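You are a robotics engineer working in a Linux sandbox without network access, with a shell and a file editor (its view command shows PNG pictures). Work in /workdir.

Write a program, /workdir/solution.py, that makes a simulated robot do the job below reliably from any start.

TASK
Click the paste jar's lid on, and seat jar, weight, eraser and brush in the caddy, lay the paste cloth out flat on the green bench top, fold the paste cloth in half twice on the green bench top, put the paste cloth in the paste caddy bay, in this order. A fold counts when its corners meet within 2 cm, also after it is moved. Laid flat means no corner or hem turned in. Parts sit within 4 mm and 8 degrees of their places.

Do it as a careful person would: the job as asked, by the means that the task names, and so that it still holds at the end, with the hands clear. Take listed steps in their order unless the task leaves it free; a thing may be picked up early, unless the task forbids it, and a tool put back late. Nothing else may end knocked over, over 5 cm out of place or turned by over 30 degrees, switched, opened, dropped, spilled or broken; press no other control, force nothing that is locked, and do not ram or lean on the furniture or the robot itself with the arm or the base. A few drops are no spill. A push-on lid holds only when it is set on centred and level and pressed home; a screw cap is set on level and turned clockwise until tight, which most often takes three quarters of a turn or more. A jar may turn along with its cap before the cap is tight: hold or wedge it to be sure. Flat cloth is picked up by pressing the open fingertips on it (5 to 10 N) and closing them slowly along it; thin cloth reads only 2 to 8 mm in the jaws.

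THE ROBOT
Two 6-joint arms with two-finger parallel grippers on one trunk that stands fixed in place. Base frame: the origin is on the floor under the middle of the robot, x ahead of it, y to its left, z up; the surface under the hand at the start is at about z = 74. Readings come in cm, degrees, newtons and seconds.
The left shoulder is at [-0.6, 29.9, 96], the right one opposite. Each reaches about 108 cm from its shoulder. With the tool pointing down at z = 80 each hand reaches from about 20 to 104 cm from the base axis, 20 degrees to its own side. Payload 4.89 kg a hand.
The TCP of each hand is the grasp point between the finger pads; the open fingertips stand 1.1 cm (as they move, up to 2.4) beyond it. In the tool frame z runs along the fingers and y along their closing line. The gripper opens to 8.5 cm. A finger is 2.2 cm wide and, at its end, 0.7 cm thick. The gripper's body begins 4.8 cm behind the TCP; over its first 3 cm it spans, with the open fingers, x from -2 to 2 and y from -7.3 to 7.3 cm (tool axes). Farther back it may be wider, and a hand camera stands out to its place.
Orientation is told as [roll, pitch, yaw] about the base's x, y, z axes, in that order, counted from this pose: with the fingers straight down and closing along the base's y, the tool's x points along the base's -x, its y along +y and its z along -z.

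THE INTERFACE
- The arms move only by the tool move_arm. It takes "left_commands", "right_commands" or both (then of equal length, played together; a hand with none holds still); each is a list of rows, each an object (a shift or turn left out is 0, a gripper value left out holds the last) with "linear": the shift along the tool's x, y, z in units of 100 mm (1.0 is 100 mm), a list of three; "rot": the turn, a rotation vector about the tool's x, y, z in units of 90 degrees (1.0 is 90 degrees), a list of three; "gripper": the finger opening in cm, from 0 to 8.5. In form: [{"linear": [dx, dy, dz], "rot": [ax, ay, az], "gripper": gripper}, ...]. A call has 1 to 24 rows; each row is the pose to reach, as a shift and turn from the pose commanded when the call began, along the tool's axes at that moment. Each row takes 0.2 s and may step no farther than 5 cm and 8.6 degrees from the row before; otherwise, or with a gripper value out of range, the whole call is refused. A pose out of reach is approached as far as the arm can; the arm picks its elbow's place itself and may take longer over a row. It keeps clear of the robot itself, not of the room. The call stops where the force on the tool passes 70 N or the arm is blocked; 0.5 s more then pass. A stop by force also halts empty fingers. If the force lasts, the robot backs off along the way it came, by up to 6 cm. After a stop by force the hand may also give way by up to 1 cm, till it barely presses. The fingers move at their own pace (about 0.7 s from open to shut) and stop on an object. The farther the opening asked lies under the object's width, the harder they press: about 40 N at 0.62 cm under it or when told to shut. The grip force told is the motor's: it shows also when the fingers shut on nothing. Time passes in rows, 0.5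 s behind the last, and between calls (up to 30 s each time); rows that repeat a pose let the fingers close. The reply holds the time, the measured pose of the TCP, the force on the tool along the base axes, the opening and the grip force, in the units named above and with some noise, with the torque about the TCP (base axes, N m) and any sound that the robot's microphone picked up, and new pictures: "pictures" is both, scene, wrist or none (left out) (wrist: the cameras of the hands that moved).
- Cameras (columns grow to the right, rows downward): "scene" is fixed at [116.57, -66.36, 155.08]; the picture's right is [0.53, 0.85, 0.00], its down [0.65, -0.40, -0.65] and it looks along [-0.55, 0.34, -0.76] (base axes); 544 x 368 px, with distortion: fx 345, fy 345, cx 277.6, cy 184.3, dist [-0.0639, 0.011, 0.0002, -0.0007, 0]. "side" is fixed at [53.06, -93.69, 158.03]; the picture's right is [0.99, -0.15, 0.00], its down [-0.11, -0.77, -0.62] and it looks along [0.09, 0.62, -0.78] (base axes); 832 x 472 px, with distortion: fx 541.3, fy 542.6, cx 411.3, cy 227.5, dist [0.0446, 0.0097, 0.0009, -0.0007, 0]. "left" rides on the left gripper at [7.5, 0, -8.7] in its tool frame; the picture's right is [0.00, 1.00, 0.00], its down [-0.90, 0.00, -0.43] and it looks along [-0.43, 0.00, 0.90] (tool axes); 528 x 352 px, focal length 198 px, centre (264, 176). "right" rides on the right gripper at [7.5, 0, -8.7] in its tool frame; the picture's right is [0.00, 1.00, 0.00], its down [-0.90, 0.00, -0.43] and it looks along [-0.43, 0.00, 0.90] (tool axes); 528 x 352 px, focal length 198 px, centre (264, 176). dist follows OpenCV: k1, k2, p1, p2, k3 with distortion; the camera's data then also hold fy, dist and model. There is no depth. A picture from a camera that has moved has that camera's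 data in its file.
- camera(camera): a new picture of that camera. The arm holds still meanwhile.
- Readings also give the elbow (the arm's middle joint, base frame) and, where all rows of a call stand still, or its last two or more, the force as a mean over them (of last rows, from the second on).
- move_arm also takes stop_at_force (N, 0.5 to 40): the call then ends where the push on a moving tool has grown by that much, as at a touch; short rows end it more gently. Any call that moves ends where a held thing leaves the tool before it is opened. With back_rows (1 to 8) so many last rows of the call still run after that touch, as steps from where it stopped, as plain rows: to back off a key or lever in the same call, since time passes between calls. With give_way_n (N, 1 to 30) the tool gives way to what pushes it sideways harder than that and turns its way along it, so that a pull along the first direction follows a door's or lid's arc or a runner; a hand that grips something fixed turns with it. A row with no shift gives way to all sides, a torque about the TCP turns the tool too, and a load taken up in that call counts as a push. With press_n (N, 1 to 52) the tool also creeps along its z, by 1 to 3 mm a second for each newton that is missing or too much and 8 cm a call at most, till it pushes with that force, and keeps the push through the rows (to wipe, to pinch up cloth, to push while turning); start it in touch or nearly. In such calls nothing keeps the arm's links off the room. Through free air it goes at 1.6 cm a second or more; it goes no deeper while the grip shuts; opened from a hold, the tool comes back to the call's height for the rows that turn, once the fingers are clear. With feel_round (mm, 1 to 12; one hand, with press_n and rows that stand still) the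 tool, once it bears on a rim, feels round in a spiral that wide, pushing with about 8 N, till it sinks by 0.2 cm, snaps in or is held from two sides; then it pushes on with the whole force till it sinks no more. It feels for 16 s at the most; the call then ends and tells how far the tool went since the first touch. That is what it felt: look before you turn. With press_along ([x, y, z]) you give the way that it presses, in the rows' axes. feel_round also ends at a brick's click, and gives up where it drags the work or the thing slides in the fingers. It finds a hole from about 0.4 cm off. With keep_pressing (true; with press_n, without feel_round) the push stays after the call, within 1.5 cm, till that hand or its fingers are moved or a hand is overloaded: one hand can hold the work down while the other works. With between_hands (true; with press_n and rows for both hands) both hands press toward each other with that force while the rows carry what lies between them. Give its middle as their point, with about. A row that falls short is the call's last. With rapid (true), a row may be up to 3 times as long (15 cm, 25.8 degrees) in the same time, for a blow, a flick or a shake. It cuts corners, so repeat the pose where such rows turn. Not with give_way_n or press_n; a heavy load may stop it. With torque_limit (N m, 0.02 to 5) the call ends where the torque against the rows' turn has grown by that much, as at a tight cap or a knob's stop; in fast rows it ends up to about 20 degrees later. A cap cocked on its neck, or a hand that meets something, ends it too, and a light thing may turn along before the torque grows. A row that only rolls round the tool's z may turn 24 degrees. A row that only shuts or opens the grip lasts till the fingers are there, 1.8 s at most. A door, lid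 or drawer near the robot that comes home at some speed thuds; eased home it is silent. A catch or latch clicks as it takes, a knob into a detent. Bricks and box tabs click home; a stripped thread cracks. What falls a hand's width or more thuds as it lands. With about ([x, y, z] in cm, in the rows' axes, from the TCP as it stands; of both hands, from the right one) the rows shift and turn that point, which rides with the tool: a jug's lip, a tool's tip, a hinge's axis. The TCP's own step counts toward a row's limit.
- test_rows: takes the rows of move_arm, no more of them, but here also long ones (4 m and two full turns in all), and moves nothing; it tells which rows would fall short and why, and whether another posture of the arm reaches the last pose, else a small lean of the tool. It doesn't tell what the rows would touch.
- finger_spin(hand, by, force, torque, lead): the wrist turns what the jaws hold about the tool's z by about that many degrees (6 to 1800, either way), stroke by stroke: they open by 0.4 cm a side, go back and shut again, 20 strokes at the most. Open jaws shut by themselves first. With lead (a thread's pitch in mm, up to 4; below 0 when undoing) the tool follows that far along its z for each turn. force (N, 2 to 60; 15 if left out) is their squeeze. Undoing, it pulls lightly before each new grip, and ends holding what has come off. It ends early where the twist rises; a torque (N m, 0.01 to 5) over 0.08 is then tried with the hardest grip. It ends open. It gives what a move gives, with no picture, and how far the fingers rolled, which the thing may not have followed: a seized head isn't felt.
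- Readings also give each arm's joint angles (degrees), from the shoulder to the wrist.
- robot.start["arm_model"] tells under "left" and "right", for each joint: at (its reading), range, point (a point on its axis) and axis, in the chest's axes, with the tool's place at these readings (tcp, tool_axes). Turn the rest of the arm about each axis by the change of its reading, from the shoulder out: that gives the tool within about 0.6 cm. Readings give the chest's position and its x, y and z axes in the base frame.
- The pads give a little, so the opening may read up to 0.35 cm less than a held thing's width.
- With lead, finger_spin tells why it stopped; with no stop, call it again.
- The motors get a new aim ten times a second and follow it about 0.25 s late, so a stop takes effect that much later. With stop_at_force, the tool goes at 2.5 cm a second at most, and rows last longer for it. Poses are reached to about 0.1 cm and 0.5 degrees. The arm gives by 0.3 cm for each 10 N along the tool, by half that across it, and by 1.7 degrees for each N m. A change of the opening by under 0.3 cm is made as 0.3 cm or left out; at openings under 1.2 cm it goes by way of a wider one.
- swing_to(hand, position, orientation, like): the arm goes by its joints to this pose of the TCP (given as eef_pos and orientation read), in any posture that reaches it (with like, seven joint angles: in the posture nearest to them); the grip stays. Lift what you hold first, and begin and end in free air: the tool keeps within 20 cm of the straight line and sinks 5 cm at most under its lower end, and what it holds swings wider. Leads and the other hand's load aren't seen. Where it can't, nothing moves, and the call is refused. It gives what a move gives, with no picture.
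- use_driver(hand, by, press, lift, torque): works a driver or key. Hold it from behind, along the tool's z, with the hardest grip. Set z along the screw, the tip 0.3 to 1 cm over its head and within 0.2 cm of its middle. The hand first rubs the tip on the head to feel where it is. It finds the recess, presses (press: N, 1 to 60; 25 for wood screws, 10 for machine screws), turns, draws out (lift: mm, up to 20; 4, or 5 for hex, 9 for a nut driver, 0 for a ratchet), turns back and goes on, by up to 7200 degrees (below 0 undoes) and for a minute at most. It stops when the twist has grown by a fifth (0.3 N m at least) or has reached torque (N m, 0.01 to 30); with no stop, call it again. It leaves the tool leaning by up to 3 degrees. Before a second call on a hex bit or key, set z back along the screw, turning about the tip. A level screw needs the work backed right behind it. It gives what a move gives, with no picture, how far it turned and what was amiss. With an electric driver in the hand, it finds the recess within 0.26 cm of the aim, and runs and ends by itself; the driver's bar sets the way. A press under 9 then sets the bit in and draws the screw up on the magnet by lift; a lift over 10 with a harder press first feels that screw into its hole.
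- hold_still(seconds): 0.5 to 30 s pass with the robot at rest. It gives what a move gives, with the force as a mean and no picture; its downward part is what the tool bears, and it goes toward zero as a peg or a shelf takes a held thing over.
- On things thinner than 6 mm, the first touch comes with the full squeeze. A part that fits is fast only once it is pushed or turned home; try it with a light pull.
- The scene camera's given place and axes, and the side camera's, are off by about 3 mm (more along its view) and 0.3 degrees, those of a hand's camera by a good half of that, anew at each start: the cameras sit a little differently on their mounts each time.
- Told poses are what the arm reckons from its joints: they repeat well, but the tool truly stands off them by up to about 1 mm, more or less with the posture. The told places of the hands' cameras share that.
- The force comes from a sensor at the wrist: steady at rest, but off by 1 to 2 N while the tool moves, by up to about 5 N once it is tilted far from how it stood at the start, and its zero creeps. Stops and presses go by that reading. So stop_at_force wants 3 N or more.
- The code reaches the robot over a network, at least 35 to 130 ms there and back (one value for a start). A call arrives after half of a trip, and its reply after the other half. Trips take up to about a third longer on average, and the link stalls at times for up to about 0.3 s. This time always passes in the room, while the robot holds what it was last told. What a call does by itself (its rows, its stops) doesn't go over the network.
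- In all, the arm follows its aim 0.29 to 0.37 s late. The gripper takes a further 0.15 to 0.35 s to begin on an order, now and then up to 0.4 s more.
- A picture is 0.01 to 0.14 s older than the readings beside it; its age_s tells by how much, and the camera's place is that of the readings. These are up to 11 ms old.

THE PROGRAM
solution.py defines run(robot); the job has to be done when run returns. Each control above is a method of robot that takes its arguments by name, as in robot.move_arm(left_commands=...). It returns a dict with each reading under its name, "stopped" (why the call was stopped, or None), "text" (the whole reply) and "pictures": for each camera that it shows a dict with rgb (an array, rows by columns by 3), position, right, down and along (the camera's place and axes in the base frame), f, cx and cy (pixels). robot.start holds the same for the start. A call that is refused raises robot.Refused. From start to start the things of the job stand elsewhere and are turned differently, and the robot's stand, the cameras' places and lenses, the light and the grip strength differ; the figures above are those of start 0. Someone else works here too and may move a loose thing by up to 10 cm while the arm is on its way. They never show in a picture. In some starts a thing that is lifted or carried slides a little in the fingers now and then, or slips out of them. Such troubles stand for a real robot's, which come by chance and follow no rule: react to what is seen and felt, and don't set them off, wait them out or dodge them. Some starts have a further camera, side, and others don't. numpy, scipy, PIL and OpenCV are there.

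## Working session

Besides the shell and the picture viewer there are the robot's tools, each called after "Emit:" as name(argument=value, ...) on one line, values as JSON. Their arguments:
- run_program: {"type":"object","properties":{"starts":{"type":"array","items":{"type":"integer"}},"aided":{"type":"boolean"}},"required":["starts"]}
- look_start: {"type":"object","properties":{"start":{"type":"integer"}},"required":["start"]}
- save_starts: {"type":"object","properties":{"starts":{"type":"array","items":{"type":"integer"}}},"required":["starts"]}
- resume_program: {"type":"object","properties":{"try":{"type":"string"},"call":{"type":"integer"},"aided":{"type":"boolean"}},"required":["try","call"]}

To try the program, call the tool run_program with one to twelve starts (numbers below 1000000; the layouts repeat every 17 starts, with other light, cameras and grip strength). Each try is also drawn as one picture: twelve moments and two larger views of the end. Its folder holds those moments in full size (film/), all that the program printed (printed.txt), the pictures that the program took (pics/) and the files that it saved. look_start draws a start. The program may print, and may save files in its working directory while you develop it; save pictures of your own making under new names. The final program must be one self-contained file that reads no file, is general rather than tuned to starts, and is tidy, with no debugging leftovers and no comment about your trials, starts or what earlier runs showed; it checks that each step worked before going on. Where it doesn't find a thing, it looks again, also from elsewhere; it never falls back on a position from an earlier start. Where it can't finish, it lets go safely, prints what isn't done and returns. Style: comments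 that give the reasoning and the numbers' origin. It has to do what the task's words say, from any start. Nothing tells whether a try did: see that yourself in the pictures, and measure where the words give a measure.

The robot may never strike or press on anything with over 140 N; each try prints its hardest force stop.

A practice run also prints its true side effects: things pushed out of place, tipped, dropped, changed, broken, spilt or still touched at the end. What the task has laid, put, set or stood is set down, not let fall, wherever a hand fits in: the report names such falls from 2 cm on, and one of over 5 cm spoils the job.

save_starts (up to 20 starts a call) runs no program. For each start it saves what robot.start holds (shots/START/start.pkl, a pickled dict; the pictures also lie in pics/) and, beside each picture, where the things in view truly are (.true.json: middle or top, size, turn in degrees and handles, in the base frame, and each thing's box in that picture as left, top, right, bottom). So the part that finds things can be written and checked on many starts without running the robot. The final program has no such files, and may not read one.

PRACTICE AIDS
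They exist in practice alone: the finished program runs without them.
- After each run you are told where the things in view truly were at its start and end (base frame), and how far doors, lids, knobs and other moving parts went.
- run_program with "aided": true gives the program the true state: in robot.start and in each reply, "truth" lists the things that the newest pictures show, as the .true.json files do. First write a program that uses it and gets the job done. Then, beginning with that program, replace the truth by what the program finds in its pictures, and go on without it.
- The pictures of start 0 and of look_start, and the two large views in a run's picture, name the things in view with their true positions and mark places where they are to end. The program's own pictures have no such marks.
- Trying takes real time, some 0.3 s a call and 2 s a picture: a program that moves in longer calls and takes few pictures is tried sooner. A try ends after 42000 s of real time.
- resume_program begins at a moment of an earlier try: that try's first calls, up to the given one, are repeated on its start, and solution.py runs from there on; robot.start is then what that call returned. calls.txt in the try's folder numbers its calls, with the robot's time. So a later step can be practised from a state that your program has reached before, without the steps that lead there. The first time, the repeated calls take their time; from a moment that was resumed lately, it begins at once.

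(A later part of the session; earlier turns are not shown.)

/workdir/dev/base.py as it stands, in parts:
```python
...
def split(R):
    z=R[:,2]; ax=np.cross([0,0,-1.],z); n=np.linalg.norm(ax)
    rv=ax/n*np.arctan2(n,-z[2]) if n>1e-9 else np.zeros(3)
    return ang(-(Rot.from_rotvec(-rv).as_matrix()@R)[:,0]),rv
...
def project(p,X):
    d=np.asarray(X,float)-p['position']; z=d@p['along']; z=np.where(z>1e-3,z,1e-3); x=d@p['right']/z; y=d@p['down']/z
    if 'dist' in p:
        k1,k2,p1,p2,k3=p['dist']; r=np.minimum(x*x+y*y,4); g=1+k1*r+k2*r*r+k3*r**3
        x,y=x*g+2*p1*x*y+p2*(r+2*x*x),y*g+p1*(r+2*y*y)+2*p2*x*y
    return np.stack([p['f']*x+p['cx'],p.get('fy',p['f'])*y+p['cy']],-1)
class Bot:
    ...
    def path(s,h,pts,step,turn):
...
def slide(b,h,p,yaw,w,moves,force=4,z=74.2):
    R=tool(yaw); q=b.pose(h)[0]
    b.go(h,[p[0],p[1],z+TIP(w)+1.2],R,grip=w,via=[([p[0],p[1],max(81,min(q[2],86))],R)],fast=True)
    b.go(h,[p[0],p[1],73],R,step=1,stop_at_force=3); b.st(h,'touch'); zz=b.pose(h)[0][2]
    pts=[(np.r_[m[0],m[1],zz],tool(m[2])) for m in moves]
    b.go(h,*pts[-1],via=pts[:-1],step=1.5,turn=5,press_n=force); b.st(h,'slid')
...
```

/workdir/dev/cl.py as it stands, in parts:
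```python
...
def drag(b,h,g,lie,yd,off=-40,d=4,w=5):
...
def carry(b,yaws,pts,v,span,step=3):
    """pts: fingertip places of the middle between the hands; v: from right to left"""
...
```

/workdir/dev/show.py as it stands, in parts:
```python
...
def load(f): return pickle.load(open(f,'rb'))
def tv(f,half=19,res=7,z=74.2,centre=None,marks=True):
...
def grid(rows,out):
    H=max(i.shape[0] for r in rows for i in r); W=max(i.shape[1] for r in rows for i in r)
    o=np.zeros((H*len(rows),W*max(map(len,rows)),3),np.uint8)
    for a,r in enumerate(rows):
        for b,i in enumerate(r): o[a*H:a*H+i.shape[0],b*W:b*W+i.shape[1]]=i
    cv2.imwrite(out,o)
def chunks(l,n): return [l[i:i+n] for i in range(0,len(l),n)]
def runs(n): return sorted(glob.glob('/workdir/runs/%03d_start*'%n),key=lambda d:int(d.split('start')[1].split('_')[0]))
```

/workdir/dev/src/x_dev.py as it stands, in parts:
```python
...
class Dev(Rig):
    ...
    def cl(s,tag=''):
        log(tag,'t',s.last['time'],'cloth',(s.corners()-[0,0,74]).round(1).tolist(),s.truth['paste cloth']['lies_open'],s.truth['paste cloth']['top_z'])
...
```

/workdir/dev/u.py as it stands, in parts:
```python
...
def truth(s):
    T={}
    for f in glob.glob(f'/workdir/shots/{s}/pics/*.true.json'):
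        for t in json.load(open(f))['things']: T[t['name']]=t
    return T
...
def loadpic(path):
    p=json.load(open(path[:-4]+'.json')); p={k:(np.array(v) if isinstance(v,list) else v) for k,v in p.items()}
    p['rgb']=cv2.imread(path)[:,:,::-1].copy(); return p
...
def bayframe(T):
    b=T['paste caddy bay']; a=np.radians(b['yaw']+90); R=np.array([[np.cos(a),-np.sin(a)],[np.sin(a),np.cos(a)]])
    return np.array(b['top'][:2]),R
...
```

Emit:
run_program(starts=[1,2,3,10,11,18,19,20,27,28], aided=true)

```text
start 1: the program ran to its end; ended at 123 s after 67 calls; force stops 0; side effects: paste cloth is still touched; picture: runs/010_start1/film.png
truly, at the start (base frame, cm): paste jar middle [73.3, 22.2, 76.4], turned -110.0 degrees; brass weight middle [73.2, 1.2, 76.1], turned 59.0 degrees; eraser middle [66.6, 31.8, 75.4], turned 1.0 degrees; paste brush middle [72.5, 45.3, 74.6], turned 152.0 degrees; jar lid middle [69.0, 12.6, 74.6], turned -31.0 degrees; paste cloth middle [92.9, 4.8, 76.0], its own corners [[87.1, 11.6, 74.5], [86.0, -3.9, 74.5], [94.3, -4.8, 76.6], [101.4, 8.6, 74.1]], 38% lying open; green bench top top [98.0, -9.0, 74.0], turned -90.0 degrees; paste caddy bay top [90.0, 40.1, 74.8], turned -90.0 degrees; second right window handle middle [63.6, 67.8, 117.7], turned to 0.0 degrees (shut 0.0, open 90.0); paste caddy middle [90.0, 35.0, 75.7], turned -90.0 degrees
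truly, at the end (base frame, cm): paste jar middle [73.3, 22.2, 76.4], turned -110.0 degrees; brass weight middle [73.2, 1.2, 76.1], turned 59.0 degrees; eraser middle [66.6, 31.8, 75.4], turned 1.0 degrees; paste brush middle [72.5, 45.3, 74.6], turned 152.0 degrees; jar lid middle [69.0, 12.6, 74.6], turned -31.0 degrees; paste cloth middle [69.5, -22.1, 74.6], its own corners [[58.1, -13.6, 74.1], [69.8, -34.9, 74.1], [68.9, -34.1, 77.0], [61.2, -13.3, 74.3]], 52% lying open; green bench top top [98.0, -9.0, 74.0], turned -90.0 degrees; paste caddy bay top [90.0, 40.1, 74.8], turned -90.0 degrees; type chase middle [91.5, -37.4, 75.5], turned -90.0 degrees; type spacer middle [89.7, -21.8, 75.8], turned -90.0 degrees; letter m block middle [89.7, -17.0, 76.0], turned -90.0 degrees; letter k block middle [89.7, -12.2, 76.0], turned -90.0 degrees; letter e block middle [94.5, -21.8, 76.0], turned -90.0 degrees; letter e block middle [89.7, -52.2, 76.0], turned -90.0 degrees; letter r block middle [94.5, -17.0, 76.0], turned -90.0 degrees; type board middle [94.5, -17.0, 74.6], turned -90.0 degrees
truly, parts that move: second right window handle turns from 0 (shut) to 90 (open) degrees: 0 at the start, 0 to 0 on the way, 0 at the end
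955.2619967460632

start 2: the program ran to its end; ended at 150 s after 85 calls; force stops 0; side effects: none; picture: runs/010_start2/film.png
truly, at the start (base frame, cm): paste jar middle [70.4, 33.2, 76.4], turned 74.0 degrees; brass weight middle [73.6, 20.4, 76.1], turned -116.0 degrees; eraser middle [73.8, 8.6, 75.4], turned -140.0 degrees; paste brush middle [61.3, 33.9, 74.6], turned 166.0 degrees; jar lid middle [64.5, 14.3, 74.6], turned -54.0 degrees; paste cloth middle [93.3, 5.0, 76.0], its own corners [[87.9, 10.7, 74.5], [85.6, -3.8, 74.5], [96.3, -4.8, 76.4], [101.0, 9.2, 75.8]], 42% lying open; green bench top top [98.0, -9.0, 74.0], turned -90.0 degrees; paste caddy bay top [90.0, 40.1, 74.8], turned -90.0 degrees; second right window handle middle [63.6, 67.8, 117.7], turned to 0.0 degrees (shut 0.0, open 90.0); letter k block middle [89.7, -12.2, 76.0], turned -90.0 degrees; letter m block middle [89.7, -17.0, 76.0], turned -90.0 degrees; type spacer middle [89.7, -21.8, 75.8], turned -90.0 degrees
truly, at the end (base frame, cm): paste jar middle [70.4, 33.2, 76.4], turned 74.0 degrees; brass weight middle [73.6, 20.4, 76.1], turned -116.0 degrees; eraser middle [73.8, 8.6, 75.4], turned -140.0 degrees; paste brush middle [61.3, 33.9, 74.6], turned 166.0 degrees; jar lid middle [64.5, 14.3, 74.6], turned -54.0 degrees; paste cloth middle [69.3, -24.8, 74.7], its own corners [[64.8, -32.3, 75.1], [68.0, -24.3, 74.3], [65.3, -30.9, 74.7], [64.8, -29.3, 74.1]], 28% lying open; green bench top top [98.0, -9.0, 74.0], turned -90.0 degrees; paste caddy bay top [90.0, 40.1, 74.8], turned -90.0 degrees; type spacer middle [89.7, -21.8, 75.8], turned -90.0 degrees; letter m block middle [89.7, -17.0, 76.0], turned -90.0 degrees; letter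 k block middle [89.7, -12.2, 76.0], turned -90.0 degrees; letter e block middle [94.5, -21.8, 76.0], turned -90.0 degrees; letter r block middle [94.5, -17.0, 76.0], turned -90.0 degrees; type chase middle [91.5, -37.4, 75.5], turned -90.0 degrees; type board middle [94.5, -17.0, 74.6], turned -90.0 degrees; letter o block middle [94.5, -12.2, 76.0], turned -90.0 degrees
truly, parts that move: second right window handle turns from 0 (shut) to 90 (open) degrees: 0 at the start, 0 to 0 on the way, 0 at the end
1256.0502722263336

start 3: the program ran to its end; ended at 159 s after 95 calls; force stops 0; side effects: none; picture: runs/010_start3/film.png
truly, at the start (base frame, cm): paste jar middle [69.4, 43.6, 76.4], turned 100.0 degrees; brass weight middle [69.9, -3.1, 76.1], turned 171.0 degrees; eraser middle [72.0, 3.1, 75.4], turned 69.0 degrees; paste brush middle [65.0, 25.6, 74.6], turned 170.0 degrees; jar lid middle [71.8, 15.3, 74.6], turned 179.0 degrees; paste cloth middle [93.0, 5.3, 76.0], its own corners [[87.6, 11.1, 74.5], [85.9, -3.8, 74.5], [92.6, -2.6, 76.9], [100.4, 8.8, 74.4]], 38% lying open; green bench top top [98.0, -9.0, 74.0], turned -90.0 degrees; paste caddy bay top [90.0, 40.1, 74.8], turned -90.0 degrees; second right window handle middle [63.6, 67.8, 117.7], turned to 0.0 degrees (shut 0.0, open 90.0); letter m block middle [89.7, -17.0, 76.0], turned -90.0 degrees; letter k block middle [89.7, -12.2, 76.0], turned -90.0 degrees; type spacer middle [89.7, -21.8, 75.8], turned -90.0 degrees; paste caddy middle [90.0, 35.0, 75.7], turned -90.0 degrees; letter r block middle [94.5, -17.0, 76.0], turned -90.0 degrees; letter o block middle [94.5, -12.2, 76.0], turned -90.0 degrees; letter e block middle [94.5, -21.8, 76.0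], turned -90.0 degrees
truly, at the end (base frame, cm): paste jar middle [69.4, 43.6, 76.4], turned 100.0 degrees; brass weight middle [69.9, -3.1, 76.1], turned 171.0 degrees; eraser middle [72.0, 3.1, 75.4], turned 69.0 degrees; paste brush middle [65.0, 25.6, 74.6], turned 170.0 degrees; jar lid middle [71.8, 15.3, 74.6], turned 179.0 degrees; paste cloth middle [75.4, -16.8, 75.1], its own corners [[74.2, -25.8, 74.1], [74.0, -20.9, 74.7], [71.6, -21.4, 74.8], [67.1, -21.2, 74.4]], 28% lying open; green bench top top [98.0, -9.0, 74.0], turned -90.0 degrees; paste caddy bay top [90.0, 40.1, 74.8], turned -90.0 degrees; letter m block middle [89.7, -17.0, 76.0], turned -90.0 degrees; letter k block middle [89.7, -12.2, 76.0], turned -90.0 degrees; type spacer middle [89.7, -21.8, 75.8], turned -90.0 degrees; letter r block middle [94.5, -17.0, 76.0], turned -90.0 degrees; letter o block middle [94.5, -12.2, 76.0], turned -90.0 degrees; letter e block middle [94.5, -21.8, 76.0], turned -90.0 degrees; type board middle [94.5, -17.0, 74.6], turned -90.0 degrees; letter t block middle [99.3, -21.8, 76.0], turned -90.0 degrees
truly, parts that move: second right window handle turns from 0 (shut) to 90 (open) degrees: 0 at the start, 0 to 0 on the way, 0 at the end
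1337.9195590019226

start 10: the program ran to its end; ended at 112 s after 67 calls; force stops 0; side effects: none; picture: runs/010_start10/film.png
truly, at the start (base frame, cm): paste jar middle [66.9, 55.5, 76.4], turned 16.0 degrees; brass weight middle [72.8, 30.0, 76.1], turned -96.0 degrees; eraser middle [63.0, 14.8, 75.4], turned -52.0 degrees; paste brush middle [62.8, 39.8, 74.6], turned -15.0 degrees; jar lid middle [70.3, 42.2, 74.6], turned -100.0 degrees; paste cloth middle [92.5, 15.0, 76.0], its own corners [[86.8, 21.4, 74.5], [85.4, 6.1, 74.5], [92.4, 7.1, 76.4], [100.4, 20.2, 74.1]], 37% lying open; green bench top top [98.0, 1.0, 74.0], turned -90.0 degrees; paste caddy bay top [90.0, 50.1, 74.8], turned -90.0 degrees; second right window handle middle [63.6, 77.8, 117.7], turned to 0.0 degrees (shut 0.0, open 90.0); letter m block middle [89.7, -7.0, 76.0], turned -90.0 degrees; letter k block middle [89.7, -2.2, 76.0], turned -90.0 degrees; type spacer middle [89.7, -11.8, 75.8], turned -90.0 degrees
truly, at the end (base frame, cm): paste jar middle [66.9, 55.5, 76.4], turned 16.0 degrees; brass weight middle [72.8, 30.0, 76.1], turned -96.0 degrees; eraser middle [63.0, 14.8, 75.4], turned -52.0 degrees; paste brush middle [62.8, 39.8, 74.6], turned -15.0 degrees; jar lid middle [70.3, 42.2, 74.6], turned -100.0 degrees; paste cloth middle [72.7, -16.9, 75.0], its own corners [[68.6, -26.2, 74.1], [70.0, -13.5, 74.3], [67.7, -22.1, 75.0], [64.2, -20.3, 74.2]], 29% lying open; green bench top top [98.0, 1.0, 74.0], turned -90.0 degrees; paste caddy bay top [90.0, 50.1, 74.8], turned -90.0 degrees; type spacer middle [89.7, -11.8, 75.8], turned -90.0 degrees; letter m block middle [89.7, -7.0, 76.0], turned -90.0 degrees; letter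 e block middle [94.5, -11.8, 76.0], turned -90.0 degrees; letter k block middle [89.7, -2.2, 76.0], turned -90.0 degrees; type chase middle [91.5, -27.4, 75.5], turned -90.0 degrees; letter r block middle [94.5, -7.0, 76.0], turned -90.0 degrees; type board middle [94.5, -7.0, 74.6], turned -90.0 degrees; letter o block middle [94.5, -2.2, 76.0], turned -90.0 degrees
truly, parts that move: second right window handle turns from 0 (shut) to 90 (open) degrees: 0 at the start, 0 to 0 on the way, 0 at the end
941.7109229564667

start 11: the program ran to its end; ended at 52 s after 31 calls; force stops 0; side effects: none; picture: runs/010_start11/film.png
truly, at the start (base frame, cm): paste jar middle [78.1, 46.5, 76.4], turned 8.0 degrees; brass weight middle [77.4, 13.6, 76.1], turned -84.0 degrees; eraser middle [78.0, 54.3, 75.4], turned 62.0 degrees; paste brush middle [72.6, 29.0, 74.6], turned 178.0 degrees; jar lid middle [79.2, 28.6, 74.6], turned -168.0 degrees; paste cloth middle [97.9, 9.7, 75.9], its own corners [[92.8, 16.7, 74.5], [91.2, 1.0, 74.5], [97.6, 1.7, 77.3], [104.6, 14.0, 74.1]], 37% lying open; green bench top top [103.0, -4.0, 74.0], turned -90.0 degrees; paste caddy bay top [95.0, 45.1, 74.8], turned -90.0 degrees; second right window handle middle [68.6, 72.8, 117.7], turned to 0.0 degrees (shut 0.0, open 90.0)
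truly, at the end (base frame, cm): paste jar middle [78.1, 46.5, 76.4], turned 8.0 degrees; brass weight middle [77.4, 13.6, 76.1], turned -84.0 degrees; eraser middle [78.0, 54.3, 75.4], turned 62.0 degrees; paste brush middle [72.6, 29.0, 74.6], turned 178.0 degrees; jar lid middle [79.2, 28.6, 74.6], turned -168.0 degrees; paste cloth middle [80.3, -21.5, 74.4], its own corners [[87.5, -7.7, 74.2], [88.9, -26.6, 74.2], [68.2, -29.0, 74.3], [70.1, -9.5, 74.1]], 73% lying open; green bench top top [103.0, -4.0, 74.0], turned -90.0 degrees; paste caddy bay top [95.0, 45.1, 74.8], turned -90.0 degrees; type spacer middle [94.7, -16.8, 75.8], turned -90.0 degrees; letter m block middle [94.7, -12.0, 76.0], turned -90.0 degrees; letter k block middle [94.7, -7.2, 76.0], turned -90.0 degrees; letter e block middle [99.5, -16.8, 76.0], turned -90.0 degrees; letter r block middle [99.5, -12.0, 76.0], turned -90.0 degrees; letter o block middle [99.5, -7.2, 76.0], turned -90.0 degrees; type board middle [99.5, -12.0, 74.6], turned -90.0 degrees; type chase middle [96.5, -32.4, 75.5], turned -90.0 degrees
truly, parts that move: second right window handle turns from 0 (shut) to 90 (open) degrees: 0 at the start, 0 to 0 on the way, 0 at the end
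355.854807138443

start 18: the program ran to its end; ended at 50 s after 27 calls; force stops 0; side effects: none; picture: runs/010_start18/film.png
truly, at the start (base frame, cm): paste jar middle [73.3, 22.2, 76.4], turned -110.0 degrees; brass weight middle [73.2, 1.2, 76.1], turned 59.0 degrees; eraser middle [66.6, 31.8, 75.4], turned 1.0 degrees; paste brush middle [72.5, 45.3, 74.6], turned 152.0 degrees; jar lid middle [69.0, 12.6, 74.6], turned -31.0 degrees; paste cloth middle [92.9, 4.8, 76.0], its own corners [[87.1, 11.6, 74.5], [86.0, -3.9, 74.5], [94.3, -4.8, 76.6], [101.4, 8.6, 74.1]], 38% lying open; green bench top top [98.0, -9.0, 74.0], turned -90.0 degrees; paste caddy bay top [90.0, 40.1, 74.8], turned -90.0 degrees; second right window handle middle [63.6, 67.8, 117.7], turned to 0.0 degrees (shut 0.0, open 90.0); letter k block middle [89.7, -12.2, 76.0], turned -90.0 degrees; letter m block middle [89.7, -17.0, 76.0], turned -90.0 degrees; paste caddy middle [90.0, 35.0, 75.7], turned -90.0 degrees; type spacer middle [89.7, -21.8, 75.8], turned -90.0 degrees
truly, at the end (base frame, cm): paste jar middle [73.3, 22.2, 76.4], turned -110.0 degrees; brass weight middle [73.2, 1.2, 76.1], turned 59.0 degrees; eraser middle [66.6, 31.8, 75.4], turned 1.0 degrees; paste brush middle [72.5, 45.3, 74.6], turned 152.0 degrees; jar lid middle [69.0, 12.6, 74.6], turned -31.0 degrees; paste cloth middle [74.8, -23.3, 74.4], its own corners [[86.2, -13.4, 74.1], [82.0, -28.9, 74.2], [67.4, -18.3, 74.2], [61.0, -14.0, 74.1]], 66% lying open; green bench top top [98.0, -9.0, 74.0], turned -90.0 degrees; paste caddy bay top [90.0, 40.1, 74.8], turned -90.0 degrees; type spacer middle [89.7, -21.8, 75.8], turned -90.0 degrees; letter m block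 middle [89.7, -17.0, 76.0], turned -90.0 degrees; letter k block middle [89.7, -12.2, 76.0], turned -90.0 degrees; letter e block middle [94.5, -21.8, 76.0], turned -90.0 degrees; letter r block middle [94.5, -17.0, 76.0], turned -90.0 degrees; letter o block middle [94.5, -12.2, 76.0], turned -90.0 degrees; type board middle [94.5, -17.0, 74.6], turned -90.0 degrees; type chase middle [91.5, -37.4, 75.5], turned -90.0 degrees
truly, parts that move: second right window handle turns from 0 (shut) to 90 (open) degrees: 0 at the start, 0 to 0 on the way, 0 at the end
357.0817620754242

start 19: the program ran to its end; ended at 103 s after 63 calls; force stops 0; side effects: none; picture: runs/010_start19/film.png
truly, at the start (base frame, cm): paste jar middle [70.4, 33.2, 76.4], turned 74.0 degrees; brass weight middle [73.6, 20.4, 76.1], turned -116.0 degrees; eraser middle [73.8, 8.6, 75.4], turned -140.0 degrees; paste brush middle [61.3, 33.9, 74.6], turned 166.0 degrees; jar lid middle [64.5, 14.3, 74.6], turned -54.0 degrees; paste cloth middle [93.3, 5.0, 76.0], its own corners [[87.9, 10.7, 74.5], [85.6, -3.8, 74.5], [96.3, -4.8, 76.4], [101.0, 9.2, 75.8]], 42% lying open; green bench top top [98.0, -9.0, 74.0], turned -90.0 degrees; paste caddy bay top [90.0, 40.1, 74.8], turned -90.0 degrees; second right window handle middle [63.6, 67.8, 117.7], turned to 0.0 degrees (shut 0.0, open 90.0)
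truly, at the end (base frame, cm): paste jar middle [70.4, 33.2, 76.4], turned 74.0 degrees; brass weight middle [73.6, 20.4, 76.1], turned -116.0 degrees; eraser middle [73.8, 8.6, 75.4], turned -140.0 degrees; paste brush middle [61.3, 33.9, 74.6], turned 166.0 degrees; jar lid middle [64.5, 14.3, 74.6], turned -54.0 degrees; paste cloth middle [75.4, -20.3, 74.9], its own corners [[69.4, -28.5, 74.1], [78.5, -21.5, 74.5], [71.1, -23.8, 75.4], [71.5, -21.3, 74.1]], 29% lying open; green bench top top [98.0, -9.0, 74.0], turned -90.0 degrees; paste caddy bay top [90.0, 40.1, 74.8], turned -90.0 degrees; letter m block middle [89.7, -17.0, 76.0], turned -90.0 degrees; type spacer middle [89.7, -21.8, 75.8], turned -90.0 degrees; letter k block middle [89.7, -12.2, 76.0], turned -90.0 degrees; letter r block middle [94.5, -17.0, 76.0], turned -90.0 degrees; letter e block middle [94.5, -21.8, 76.0], turned -90.0 degrees; letter o block middle [94.5, -12.2, 76.0], turned -90.0 degrees; type board middle [94.5, -17.0, 74.6], turned -90.0 degrees; letter t block middle [99.3, -21.8, 76.0], turned -90.0 degrees
truly, parts that move: second right window handle turns from 0 (shut) to 90 (open) degrees: 0 at the start, 0 to 0 on the way, 0 at the end
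890.3178389072418

start 20: the program ran to its end; ended at 43 s after 27 calls; force stops 0; side effects: none; picture: runs/010_start20/film.png
truly, at the start (base frame, cm): paste jar middle [69.4, 43.6, 76.4], turned 100.0 degrees; brass weight middle [69.9, -3.1, 76.1], turned 171.0 degrees; eraser middle [72.0, 3.1, 75.4], turned 69.0 degrees; paste brush middle [65.0, 25.6, 74.6], turned 170.0 degrees; jar lid middle [71.8, 15.3, 74.6], turned 179.0 degrees; paste cloth middle [93.0, 5.3, 76.0], its own corners [[87.6, 11.1, 74.5], [85.9, -3.8, 74.5], [92.6, -2.6, 76.9], [100.4, 8.8, 74.4]], 38% lying open; green bench top top [98.0, -9.0, 74.0], turned -90.0 degrees; paste caddy bay top [90.0, 40.1, 74.8], turned -90.0 degrees; second right window handle middle [63.6, 67.8, 117.7], turned to 0.0 degrees (shut 0.0, open 90.0)
truly, at the end (base frame, cm): paste jar middle [69.4, 43.6, 76.4], turned 100.0 degrees; brass weight middle [69.9, -3.1, 76.1], turned 171.0 degrees; eraser middle [72.0, 3.1, 75.4], turned 69.0 degrees; paste brush middle [65.0, 25.6, 74.6], turned 170.0 degrees; jar lid middle [71.8, 15.3, 74.6], turned 179.0 degrees; paste cloth middle [74.1, -26.3, 74.5], its own corners [[82.2, -13.5, 75.7], [83.5, -28.6, 74.2], [63.9, -34.0, 74.3], [61.0, -18.2, 74.1]], 64% lying open; green bench top top [98.0, -9.0, 74.0], turned -90.0 degrees; paste caddy bay top [90.0, 40.1, 74.8], turned -90.0 degrees; type spacer middle [89.7, -21.8, 75.8], turned -90.0 degrees; letter m block middle [89.7, -17.0, 76.0], turned -90.0 degrees; letter k block middle [89.7, -12.2, 76.0], turned -90.0 degrees; letter e block middle [94.5, -21.8, 76.0], turned -90.0 degrees; letter r block middle [94.5, -17.0, 76.0], turned -90.0 degrees; letter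 o block middle [94.5, -12.2, 76.0], turned -90.0 degrees; type board middle [94.5, -17.0, 74.6], turned -90.0 degrees; type chase middle [91.5, -37.4, 75.5], turned -90.0 degrees
truly, parts that move: second right window handle turns from 0 (shut) to 90 (open) degrees: 0 at the start, 0 to 0 on the way, 0 at the end
297.1889274120331

start 27: the program ran to its end; ended at 44 s after 27 calls; force stops 0; side effects: none; picture: runs/010_start27/film.png
truly, at the start (base frame, cm): paste jar middle [66.9, 55.5, 76.4], turned 16.0 degrees; brass weight middle [72.8, 30.0, 76.1], turned -96.0 degrees; eraser middle [63.0, 14.8, 75.4], turned -52.0 degrees; paste brush middle [62.8, 39.8, 74.6], turned -15.0 degrees; jar lid middle [70.3, 42.2, 74.6], turned -100.0 degrees; paste cloth middle [92.5, 15.0, 76.0], its own corners [[86.8, 21.4, 74.5], [85.4, 6.1, 74.5], [92.4, 7.1, 76.4], [100.4, 20.2, 74.1]], 37% lying open; green bench top top [98.0, 1.0, 74.0], turned -90.0 degrees; paste caddy bay top [90.0, 50.1, 74.8], turned -90.0 degrees; second right window handle middle [63.6, 77.8, 117.7], turned to 0.0 degrees (shut 0.0, open 90.0); letter k block middle [89.7, -2.2, 76.0], turned -90.0 degrees; drip tray middle [87.5, 14.6, 74.9], turned -86.0 degrees; letter m block middle [89.7, -7.0, 76.0], turned -90.0 degrees
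truly, at the end (base frame, cm): paste jar middle [66.9, 55.5, 76.4], turned 16.0 degrees; brass weight middle [72.8, 30.0, 76.1], turned -96.0 degrees; eraser middle [63.0, 14.8, 75.4], turned -52.0 degrees; paste brush middle [62.8, 39.8, 74.6], turned -15.0 degrees; jar lid middle [70.3, 42.2, 74.6], turned -100.0 degrees; paste cloth middle [73.5, -14.7, 74.2], its own corners [[83.2, -2.5, 74.1], [84.9, -21.8, 74.6], [60.8, -21.1, 74.6], [62.7, -1.6, 74.1]], 80% lying open; green bench top top [98.0, 1.0, 74.0], turned -90.0 degrees; paste caddy bay top [90.0, 50.1, 74.8], turned -90.0 degrees; type spacer middle [89.7, -11.8, 75.8], turned -90.0 degrees; letter m block middle [89.7, -7.0, 76.0], turned -90.0 degrees; letter k block middle [89.7, -2.2, 76.0], turned -90.0 degrees; letter e block middle [94.5, -11.8, 76.0], turned -90.0 degrees; letter r block middle [94.5, -7.0, 76.0], turned -90.0 degrees; letter o block middle [94.5, -2.2, 76.0], turned -90.0 degrees; type board middle [94.5, -7.0, 74.6], turned -90.0 degrees; type chase middle [91.5, -27.4, 75.5], turned -90.0 degrees
truly, parts that move: second right window handle turns from 0 (shut) to 90 (open) degrees: 0 at the start, 0 to 0 on the way, 0 at the end
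276.7899420261383

start 28: the program ran to its end; ended at 23 s after 15 calls; force stops 0; side effects: none; picture: runs/010_start28/film.png
truly, at the start (base frame, cm): paste jar middle [78.1, 46.5, 76.4], turned 8.0 degrees; brass weight middle [77.4, 13.7, 76.1], turned -84.0 degrees; eraser middle [78.0, 54.4, 75.4], turned 62.0 degrees; paste brush middle [72.6, 29.0, 74.6], turned 178.0 degrees; jar lid middle [79.2, 28.7, 74.6], turned -168.0 degrees; paste cloth middle [97.9, 9.8, 75.9], its own corners [[92.8, 16.7, 74.5], [91.2, 1.1, 74.5], [97.6, 1.7, 77.3], [104.6, 14.1, 74.1]], 37% lying open; green bench top top [103.0, -4.0, 74.0], turned -90.0 degrees; paste caddy bay top [95.0, 45.1, 74.8], turned -90.0 degrees; second right window handle middle [68.5, 72.9, 117.7], turned to 0.0 degrees (shut 0.0, open 90.0); paste caddy middle [95.0, 40.0, 75.7], turned -90.0 degrees
truly, at the end (base frame, cm): paste jar middle [78.1, 46.5, 76.4], turned 8.0 degrees; brass weight middle [77.4, 13.7, 76.1], turned -84.0 degrees; eraser middle [78.0, 54.4, 75.4], turned 62.0 degrees; paste brush middle [72.6, 29.0, 74.6], turned 178.0 degrees; jar lid middle [79.2, 28.7, 74.6], turned -168.0 degrees; paste cloth middle [98.0, 10.0, 76.0], its own corners [[92.4, 17.1, 74.5], [93.2, 3.1, 74.6], [97.6, 1.6, 77.2], [104.5, 14.0, 74.1]], 36% lying open; green bench top top [103.0, -4.0, 74.0], turned -90.0 degrees; paste caddy bay top [95.0, 45.1, 74.8], turned -90.0 degrees; drip tray middle [93.7, 11.2, 74.9], turned -90.0 degrees; letter k block middle [94.7, -7.2, 76.0], turned -90.0 degrees; letter o block middle [99.5, -7.2, 76.0], turned -90.0 degrees; letter m block middle [94.7, -12.0, 76.0], turned -90.0 degrees; letter r block middle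 [99.5, -12.0, 76.0], turned -90.0 degrees; type board middle [99.5, -12.0, 74.6], turned -90.0 degrees; type spacer middle [94.7, -16.8, 75.8], turned -90.0 degrees; letter e block middle [99.5, -16.8, 76.0], turned -90.0 degrees
truly, parts that move: second right window handle turns from 0 (shut) to 90 (open) degrees: 0 at the start, 0 to 0 on the way, 0 at the end
147.7217824459076
```

```bash
cd /workdir; grep -H "FOLD\|ABORT\|SHORT" runs/010_start*/log.txt | cut -c9-130; cat runs/010_start28/log.txt | cut -c1-150; cat >> dev/show.py <<'E'
def strip(n,tags,out='/workdir/dev/m1.png',half=18,res=5,only=None,cols=None,last=True):
    rows=[]
    for d in runs(n):
        if only and int(d.split('start')[1]) not in only: continue
        fs=[f for f in sorted(glob.glob(d+'/p*.pkl')) if any(f.endswith('_%s.pkl'%t) for t in tags)]
        if fs: rows.append([tv(f,half=half,res=res) for f in fs][:cols])
    grid(rows,out)
E
python3 -c "
import sys; sys.path.insert(0,'/workdir/dev')
from show import *
strip(10,['laid','shoved','swept','relaid','fold1','fold2'],only=[1,2,3,10,11,18,19,20,27])
"
```

```text
_start1/log.txt:ABORT lost
_start10/log.txt:FOLD1 E [ 0.  -0.3  0.2] [1.6 0.  0.7]
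_start10/log.txt:FOLD2 12.8
_start11/log.txt:ABORT no hem
_start18/log.txt:ABORT no hem
_start19/log.txt:FOLD1 X [ 0.5 -1.3  0.2] [-0.1  0.9  0.9]
_start19/log.txt:FOLD2 11.5
_start2/log.txt:FOLD1 E [-0.3 -0.2  0.9] [ 0.7 -0.1  0.9]
_start2/log.txt:FOLD2 8.7
_start20/log.txt:ABORT no hem
_start27/log.txt:ABORT no hem
_start28/log.txt:ABORT tray pinch
_start3/log.txt:FOLD1 X [ 0.4 -0.9  0.2] [-0.3  0.9  0.7]
_start3/log.txt:FOLD2 8.5
pinch w5.0 t 6.6 right [ -2.06 -41.27  76.92] 142 [20. 10.] F [0.2, 0.2, 0.9] w 0.0
pinch w5.6 t 13.7 right [ -1.72 -40.84  76.93] 142 [20. 11.] F [-2.4, 0.5, 7.9] w 0.0
  STOP 21.7 stopped in row 2 (right hand): the held thing left the tool; the commanded pose is now the measured one
pinch w6.2 t 21.7 right [ -1.39 -40.39  77.14] 142 [22. 12.] F [0.4, 0.6, 1.9] w 0.0
ABORT tray pinch
```

View /workdir/dev/m1.png

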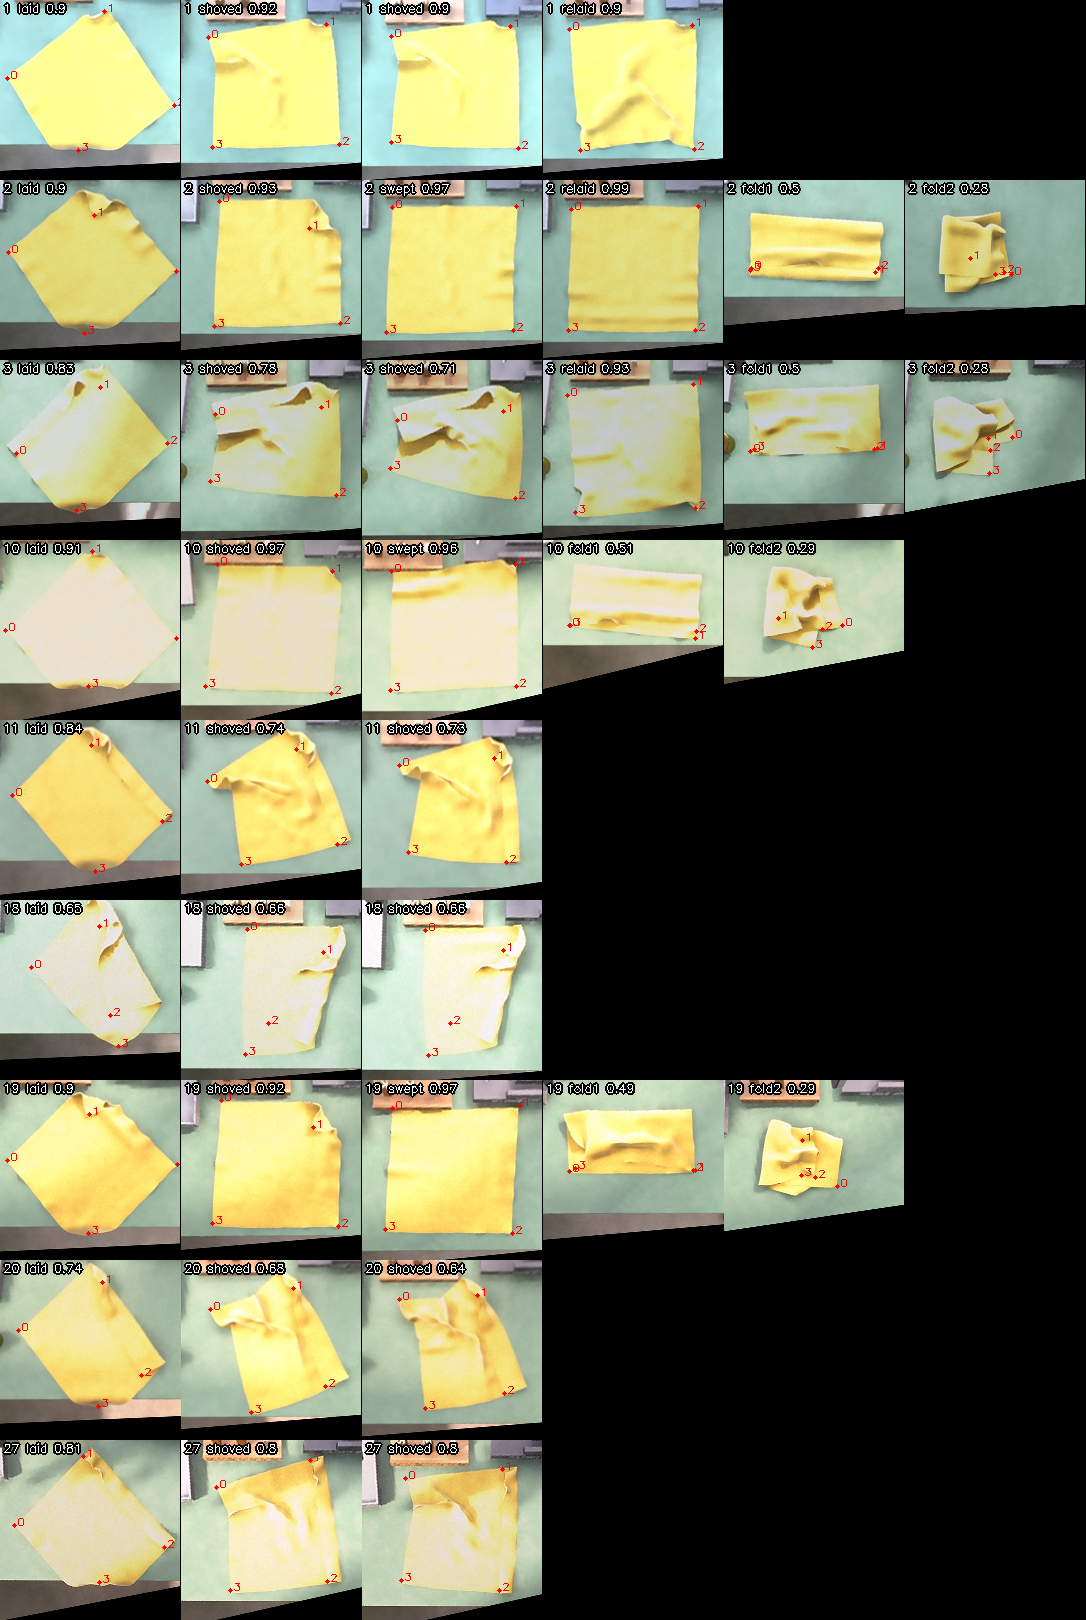

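```bash
cd /workdir
for s in 2 3 19 1; do echo == $s; tail -17 runs/010_start$s/log.txt | grep -v "^pinch" | cut -c1-140; done; python3 -c "
import sys; sys.path.insert(0,'/workdir/dev')
from show import *
rows=[]
for s in (2,3):
    r=[]
    for t in ('f1half','f1near','f1end','f2half'):
        p=load(glob.glob('/workdir/runs/010_start%d/p*_%s.pkl'%(s,t))[0]); im=p['rgb'][:,:,::-1].copy()
        for i,q in enumerate(project(p,p['corners'])): cv2.putText(im,str(i),tuple(np.clip(q,-99,999).astype(int)),0,.5,(0,0,255),1)
        r.append(cv2.resize(im,None,fx=.75,fy=.75,interpolation=cv2.INTER_AREA))
    rows.append(r)
grid(rows,'/workdir/dev/m1.png')
"
```

```text
== 2
relaid t 81.3 cloth [[-5.1, -50.6, 0.1], [-5.2, -75.7, 1.3], [-29.5, -75.6, 0.1], [-29.4, -50.0, 0.2]] 0.99 75.3
hang t 106.7 cloth [[-28.3, -50.9, 1.5], [-27.4, -75.2, 1.9], [-29.4, -75.7, 20.6], [-29.7, -50.5, 20.6]] 0.09 97.6
half t 111.0 cloth [[-26.0, -50.4, 0.1], [-26.8, -75.5, 0.1], [-13.6, -75.5, 5.7], [-13.7, -50.4, 5.6]] 0.63 82.7
near t 112.8 cloth [[-26.0, -50.4, 0.1], [-26.8, -75.5, 0.1], [-20.8, -75.7, 1.6], [-21.2, -50.3, 1.6]] 0.5 78.7
end t 114.5 cloth [[-25.9, -50.4, 0.1], [-26.8, -75.4, 0.1], [-24.5, -75.6, 0.3], [-23.8, -50.5, 0.3]] 0.46 77.1
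fold1 t 126.1 cloth [[-26.1, -50.4, 0.1], [-26.9, -75.4, 0.1], [-26.2, -75.5, 1.0], [-26.4, -50.6, 1.0]] 0.5 75.7
FOLD1 E [-0.3 -0.2  0.9] [ 0.7 -0.1  0.9]
hang t 137.6 cloth [[-23.7, -72.6, 0.1], [-25.3, -79.5, 19.2], [-24.8, -76.8, 23.7], [-24.7, -71.0, 2.6]] 0.13 98.5
half t 140.9 cloth [[-24.4, -72.4, 1.6], [-26.0, -61.3, 3.1], [-24.8, -60.5, 9.2], [-25.2, -69.6, 0.1]] 0.32 84.0
near t 142.7 cloth [[-24.7, -72.3, 1.5], [-22.1, -64.2, 0.3], [-23.5, -68.1, 5.3], [-25.2, -69.4, 0.1]] 0.28 80.5
fold2 t 149.6 cloth [[-25.2, -72.4, 1.1], [-22.0, -64.4, 0.3], [-24.7, -71.0, 0.7], [-25.2, -69.4, 0.1]] 0.28 76.9
FOLD2 8.7
== 3
relaid t 93.2 cloth [[-6.3, -48.7, 0.1], [-4.2, -74.0, 0.1], [-28.9, -74.1, 0.8], [-29.7, -50.3, 0.1]] 0.93 75.7
hang t 114.4 cloth [[-26.1, -49.3, 7.0], [-25.3, -73.5, 4.3], [-30.6, -74.6, 26.3], [-29.6, -51.5, 23.7]] 0.19 100.4
half t 118.0 cloth [[-19.9, -48.3, 0.1], [-23.3, -73.3, 0.1], [-13.2, -74.7, 9.7], [-11.9, -51.5, 7.3]] 0.55 84.1
near t 119.9 cloth [[-21.6, -48.1, 0.1], [-21.7, -73.3, 0.1], [-19.0, -72.4, 4.6], [-17.8, -49.4, 1.9]] 0.51 78.8
end t 121.2 cloth [[-21.8, -48.1, 0.1], [-21.7, -73.3, 0.2], [-21.6, -72.3, 2.6], [-20.5, -49.2, 0.3]] 0.46 77.2
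fold1 t 132.5 cloth [[-22.0, -48.2, 0.1], [-21.3, -73.7, 0.2], [-21.6, -72.8, 0.9], [-21.6, -49.1, 0.3]] 0.5 75.9
FOLD1 X [ 0.4 -0.9  0.2] [-0.3  0.9  0.7]
hang t 144.6 cloth [[-20.2, -69.6, 4.5], [-15.3, -74.1, 21.3], [-17.0, -73.6, 21.9], [-22.1, -70.7, 6.0]] 0.12 100.3
half t 148.8 cloth [[-17.8, -65.0, 0.1], [-15.7, -58.2, 6.8], [-17.3, -57.7, 7.5], [-24.0, -59.3, 0.5]] 0.26 85.9
near t 151.7 cloth [[-17.7, -64.7, 0.1], [-16.8, -59.3, 1.1], [-17.1, -59.8, 1.2], [-24.0, -59.3, 0.6]] 0.29 79.6
fold2 t 159.2 cloth [[-15.8, -65.9, 0.1], [-16.0, -61.0, 0.7], [-18.4, -61.5, 0.8], [-22.9, -61.3, 0.4]] 0.28 78.0
FOLD2 8.5
== 19
shoved t 30.8 cloth [[-5.0, -50.9, 0.1], [-10.8, -69.2, 1.3], [-30.2, -74.3, 0.4], [-29.7, -49.1, 0.1]] 0.92 76.0
square [-17.6 -62.4] 43 2 [0.6 8.1 0.5 0.3]
swept t 36.9 cloth [[-3.8, -52.9, 0.1], [-3.9, -77.9, 1.4], [-28.7, -76.7, 0.4], [-27.9, -51.5, 0.1]] 0.97 75.4
hang t 62.8 cloth [[-26.5, -50.9, 4.7], [-23.3, -74.8, 5.6], [-31.0, -74.6, 26.2], [-30.3, -52.0, 23.5]] 0.18 100.2
half t 67.1 cloth [[-23.8, -50.9, 0.1], [-23.1, -76.2, 0.1], [-13.5, -74.5, 9.6], [-12.6, -52.0, 6.7]] 0.6 83.6
near t 69.2 cloth [[-23.5, -50.9, 0.1], [-23.4, -76.3, 0.1], [-21.0, -75.1, 4.3], [-20.1, -52.3, 1.7]] 0.52 78.4
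end t 70.5 cloth [[-23.5, -50.9, 0.1], [-23.4, -76.3, 0.1], [-23.6, -75.1, 2.5], [-22.9, -52.4, 0.3]] 0.47 77.2
fold1 t 81.6 cloth [[-23.6, -51.1, 0.1], [-23.4, -76.5, 0.1], [-23.5, -75.6, 1.0], [-23.1, -52.4, 0.3]] 0.49 76.7
FOLD1 X [ 0.5 -1.3  0.2] [-0.1  0.9  0.9]
hang t 90.1 cloth [[-22.1, -69.7, 4.3], [-16.3, -76.7, 20.7], [-19.8, -76.3, 22.3], [-23.2, -69.0, 5.8]] 0.13 100.5
half t 93.4 cloth [[-20.8, -68.6, 0.1], [-16.4, -60.7, 6.2], [-19.7, -60.2, 7.7], [-19.4, -61.0, 0.1]] 0.26 85.8
near t 95.6 cloth [[-20.9, -67.9, 0.1], [-12.6, -60.2, 0.4], [-17.2, -62.4, 2.1], [-19.3, -60.6, 0.1]] 0.28 79.6
fold2 t 103.0 cloth [[-20.6, -68.6, 0.1], [-11.5, -61.6, 0.5], [-18.9, -63.9, 1.4], [-18.5, -61.4, 0.1]] 0.29 77.4
FOLD2 11.5
== 1
laid t 33.0 cloth [[-18.5, -47.8, 0.1], [-6.6, -67.2, 2.6], [-24.1, -81.2, 0.4], [-34.4, -61.3, -6.4]] 0.9 76.6
square [-22.2 -64.4] 80 -35 [1.1 1.8 1.3 5.2]
shoved t 40.0 cloth [[-6.6, -49.6, 0.1], [-5.4, -72.6, 2.6], [-28.1, -75.8, 0.4], [-28.7, -50.4, 0.1]] 0.92 76.6
square [-17.9 -62.3] 51 -6 [1.  1.4 1.1 2.9]
shoved t 45.7 cloth [[-5.8, -50.5, 0.1], [-5.2, -73.6, 2.6], [-28.2, -75.8, 0.5], [-27.2, -50.4, 0.1]] 0.9 76.7
relaid t 90.7 cloth [[-5.9, -50.2, 0.1], [-6.3, -73.9, 2.8], [-29.7, -75.0, 0.7], [-30.1, -52.4, 0.1]] 0.9 76.8
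hang t 116.0 cloth [[-28.9, -54.2, 1.1], [-21.9, -72.7, 7.1], [-30.8, -74.4, 26.7], [-32.0, -52.1, 24.6]] 0.15 100.7
half t 119.4 cloth [[-28.4, -53.3, 0.1], [-20.4, -74.2, 0.1], [-14.7, -74.5, 11.6], [-16.0, -52.4, 9.4]] 0.57 85.6
near t 121.3 cloth [[-28.6, -53.3, 0.1], [-20.6, -74.6, 0.1], [-21.9, -75.2, 4.9], [-21.5, -52.9, 0.3]] 0.54 78.9
ABORT lost
```

View /workdir/dev/m1.png

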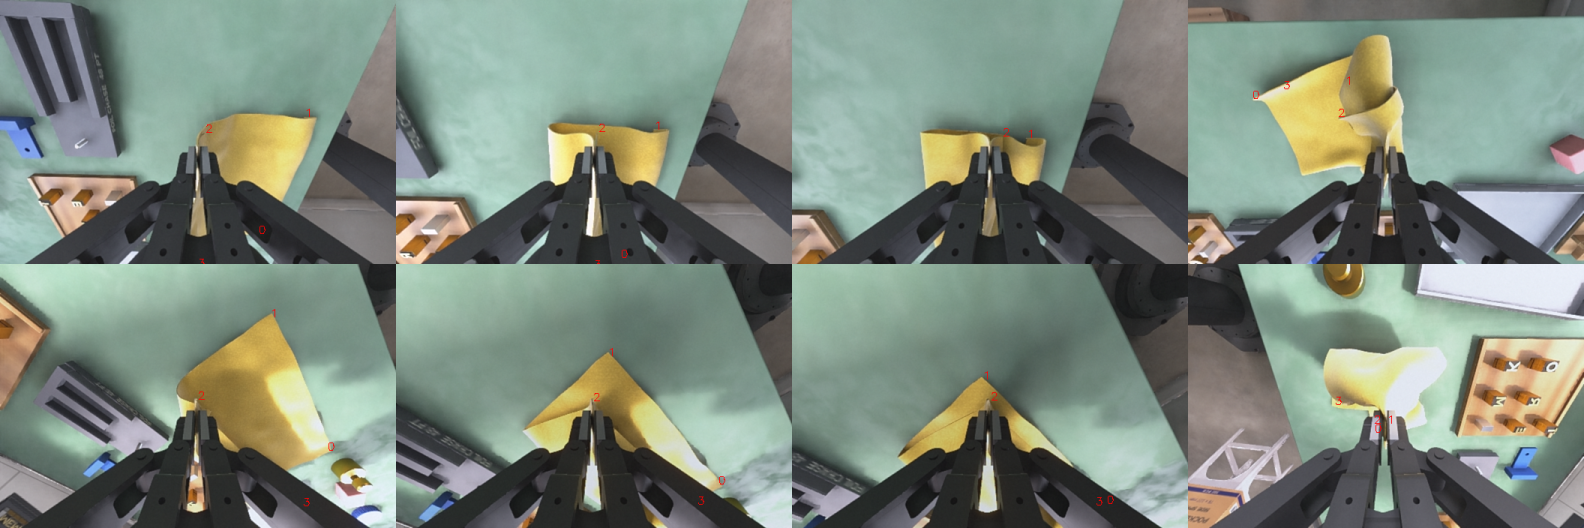

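```bash
cd /workdir
python3 -c "
import sys; sys.path.insert(0,'/workdir/dev')
from show import *
ims=[loadpic('/workdir/runs/002_start0/pics/%s_right.png'%n)['rgb'][:,:,::-1] for n in ('002','004','007','009','012','014')]
grid(chunks(ims,3),'/workdir/dev/m1.png')
T=truth(0); o,R=bayframe(T)
for n in ('002','004','007','009','012','014'):
    p=loadpic('/workdir/runs/002_start0/pics/%s_right.png'%n); print(n,((p['position'][:2]-o)@R).round(1),p['position'][2],(p['along'][:2]@R).round(2))
"
```

```text
002 [-11.5 -13.9] 100.67 [ 0.42 -0.01]
004 [ -7.4 -14.1] 94.66 [0.43 0.  ]
007 [ -3.8 -16.5] 94.71 [0.22 0.37]
009 [ -0.3 -24.5] 94.75 [-0.21  0.37]
012 [ -7.4 -35.1] 100.68 [0.43 0.01]
014 [-10.3 -45.2] 88.73 [0.4  0.14]
```

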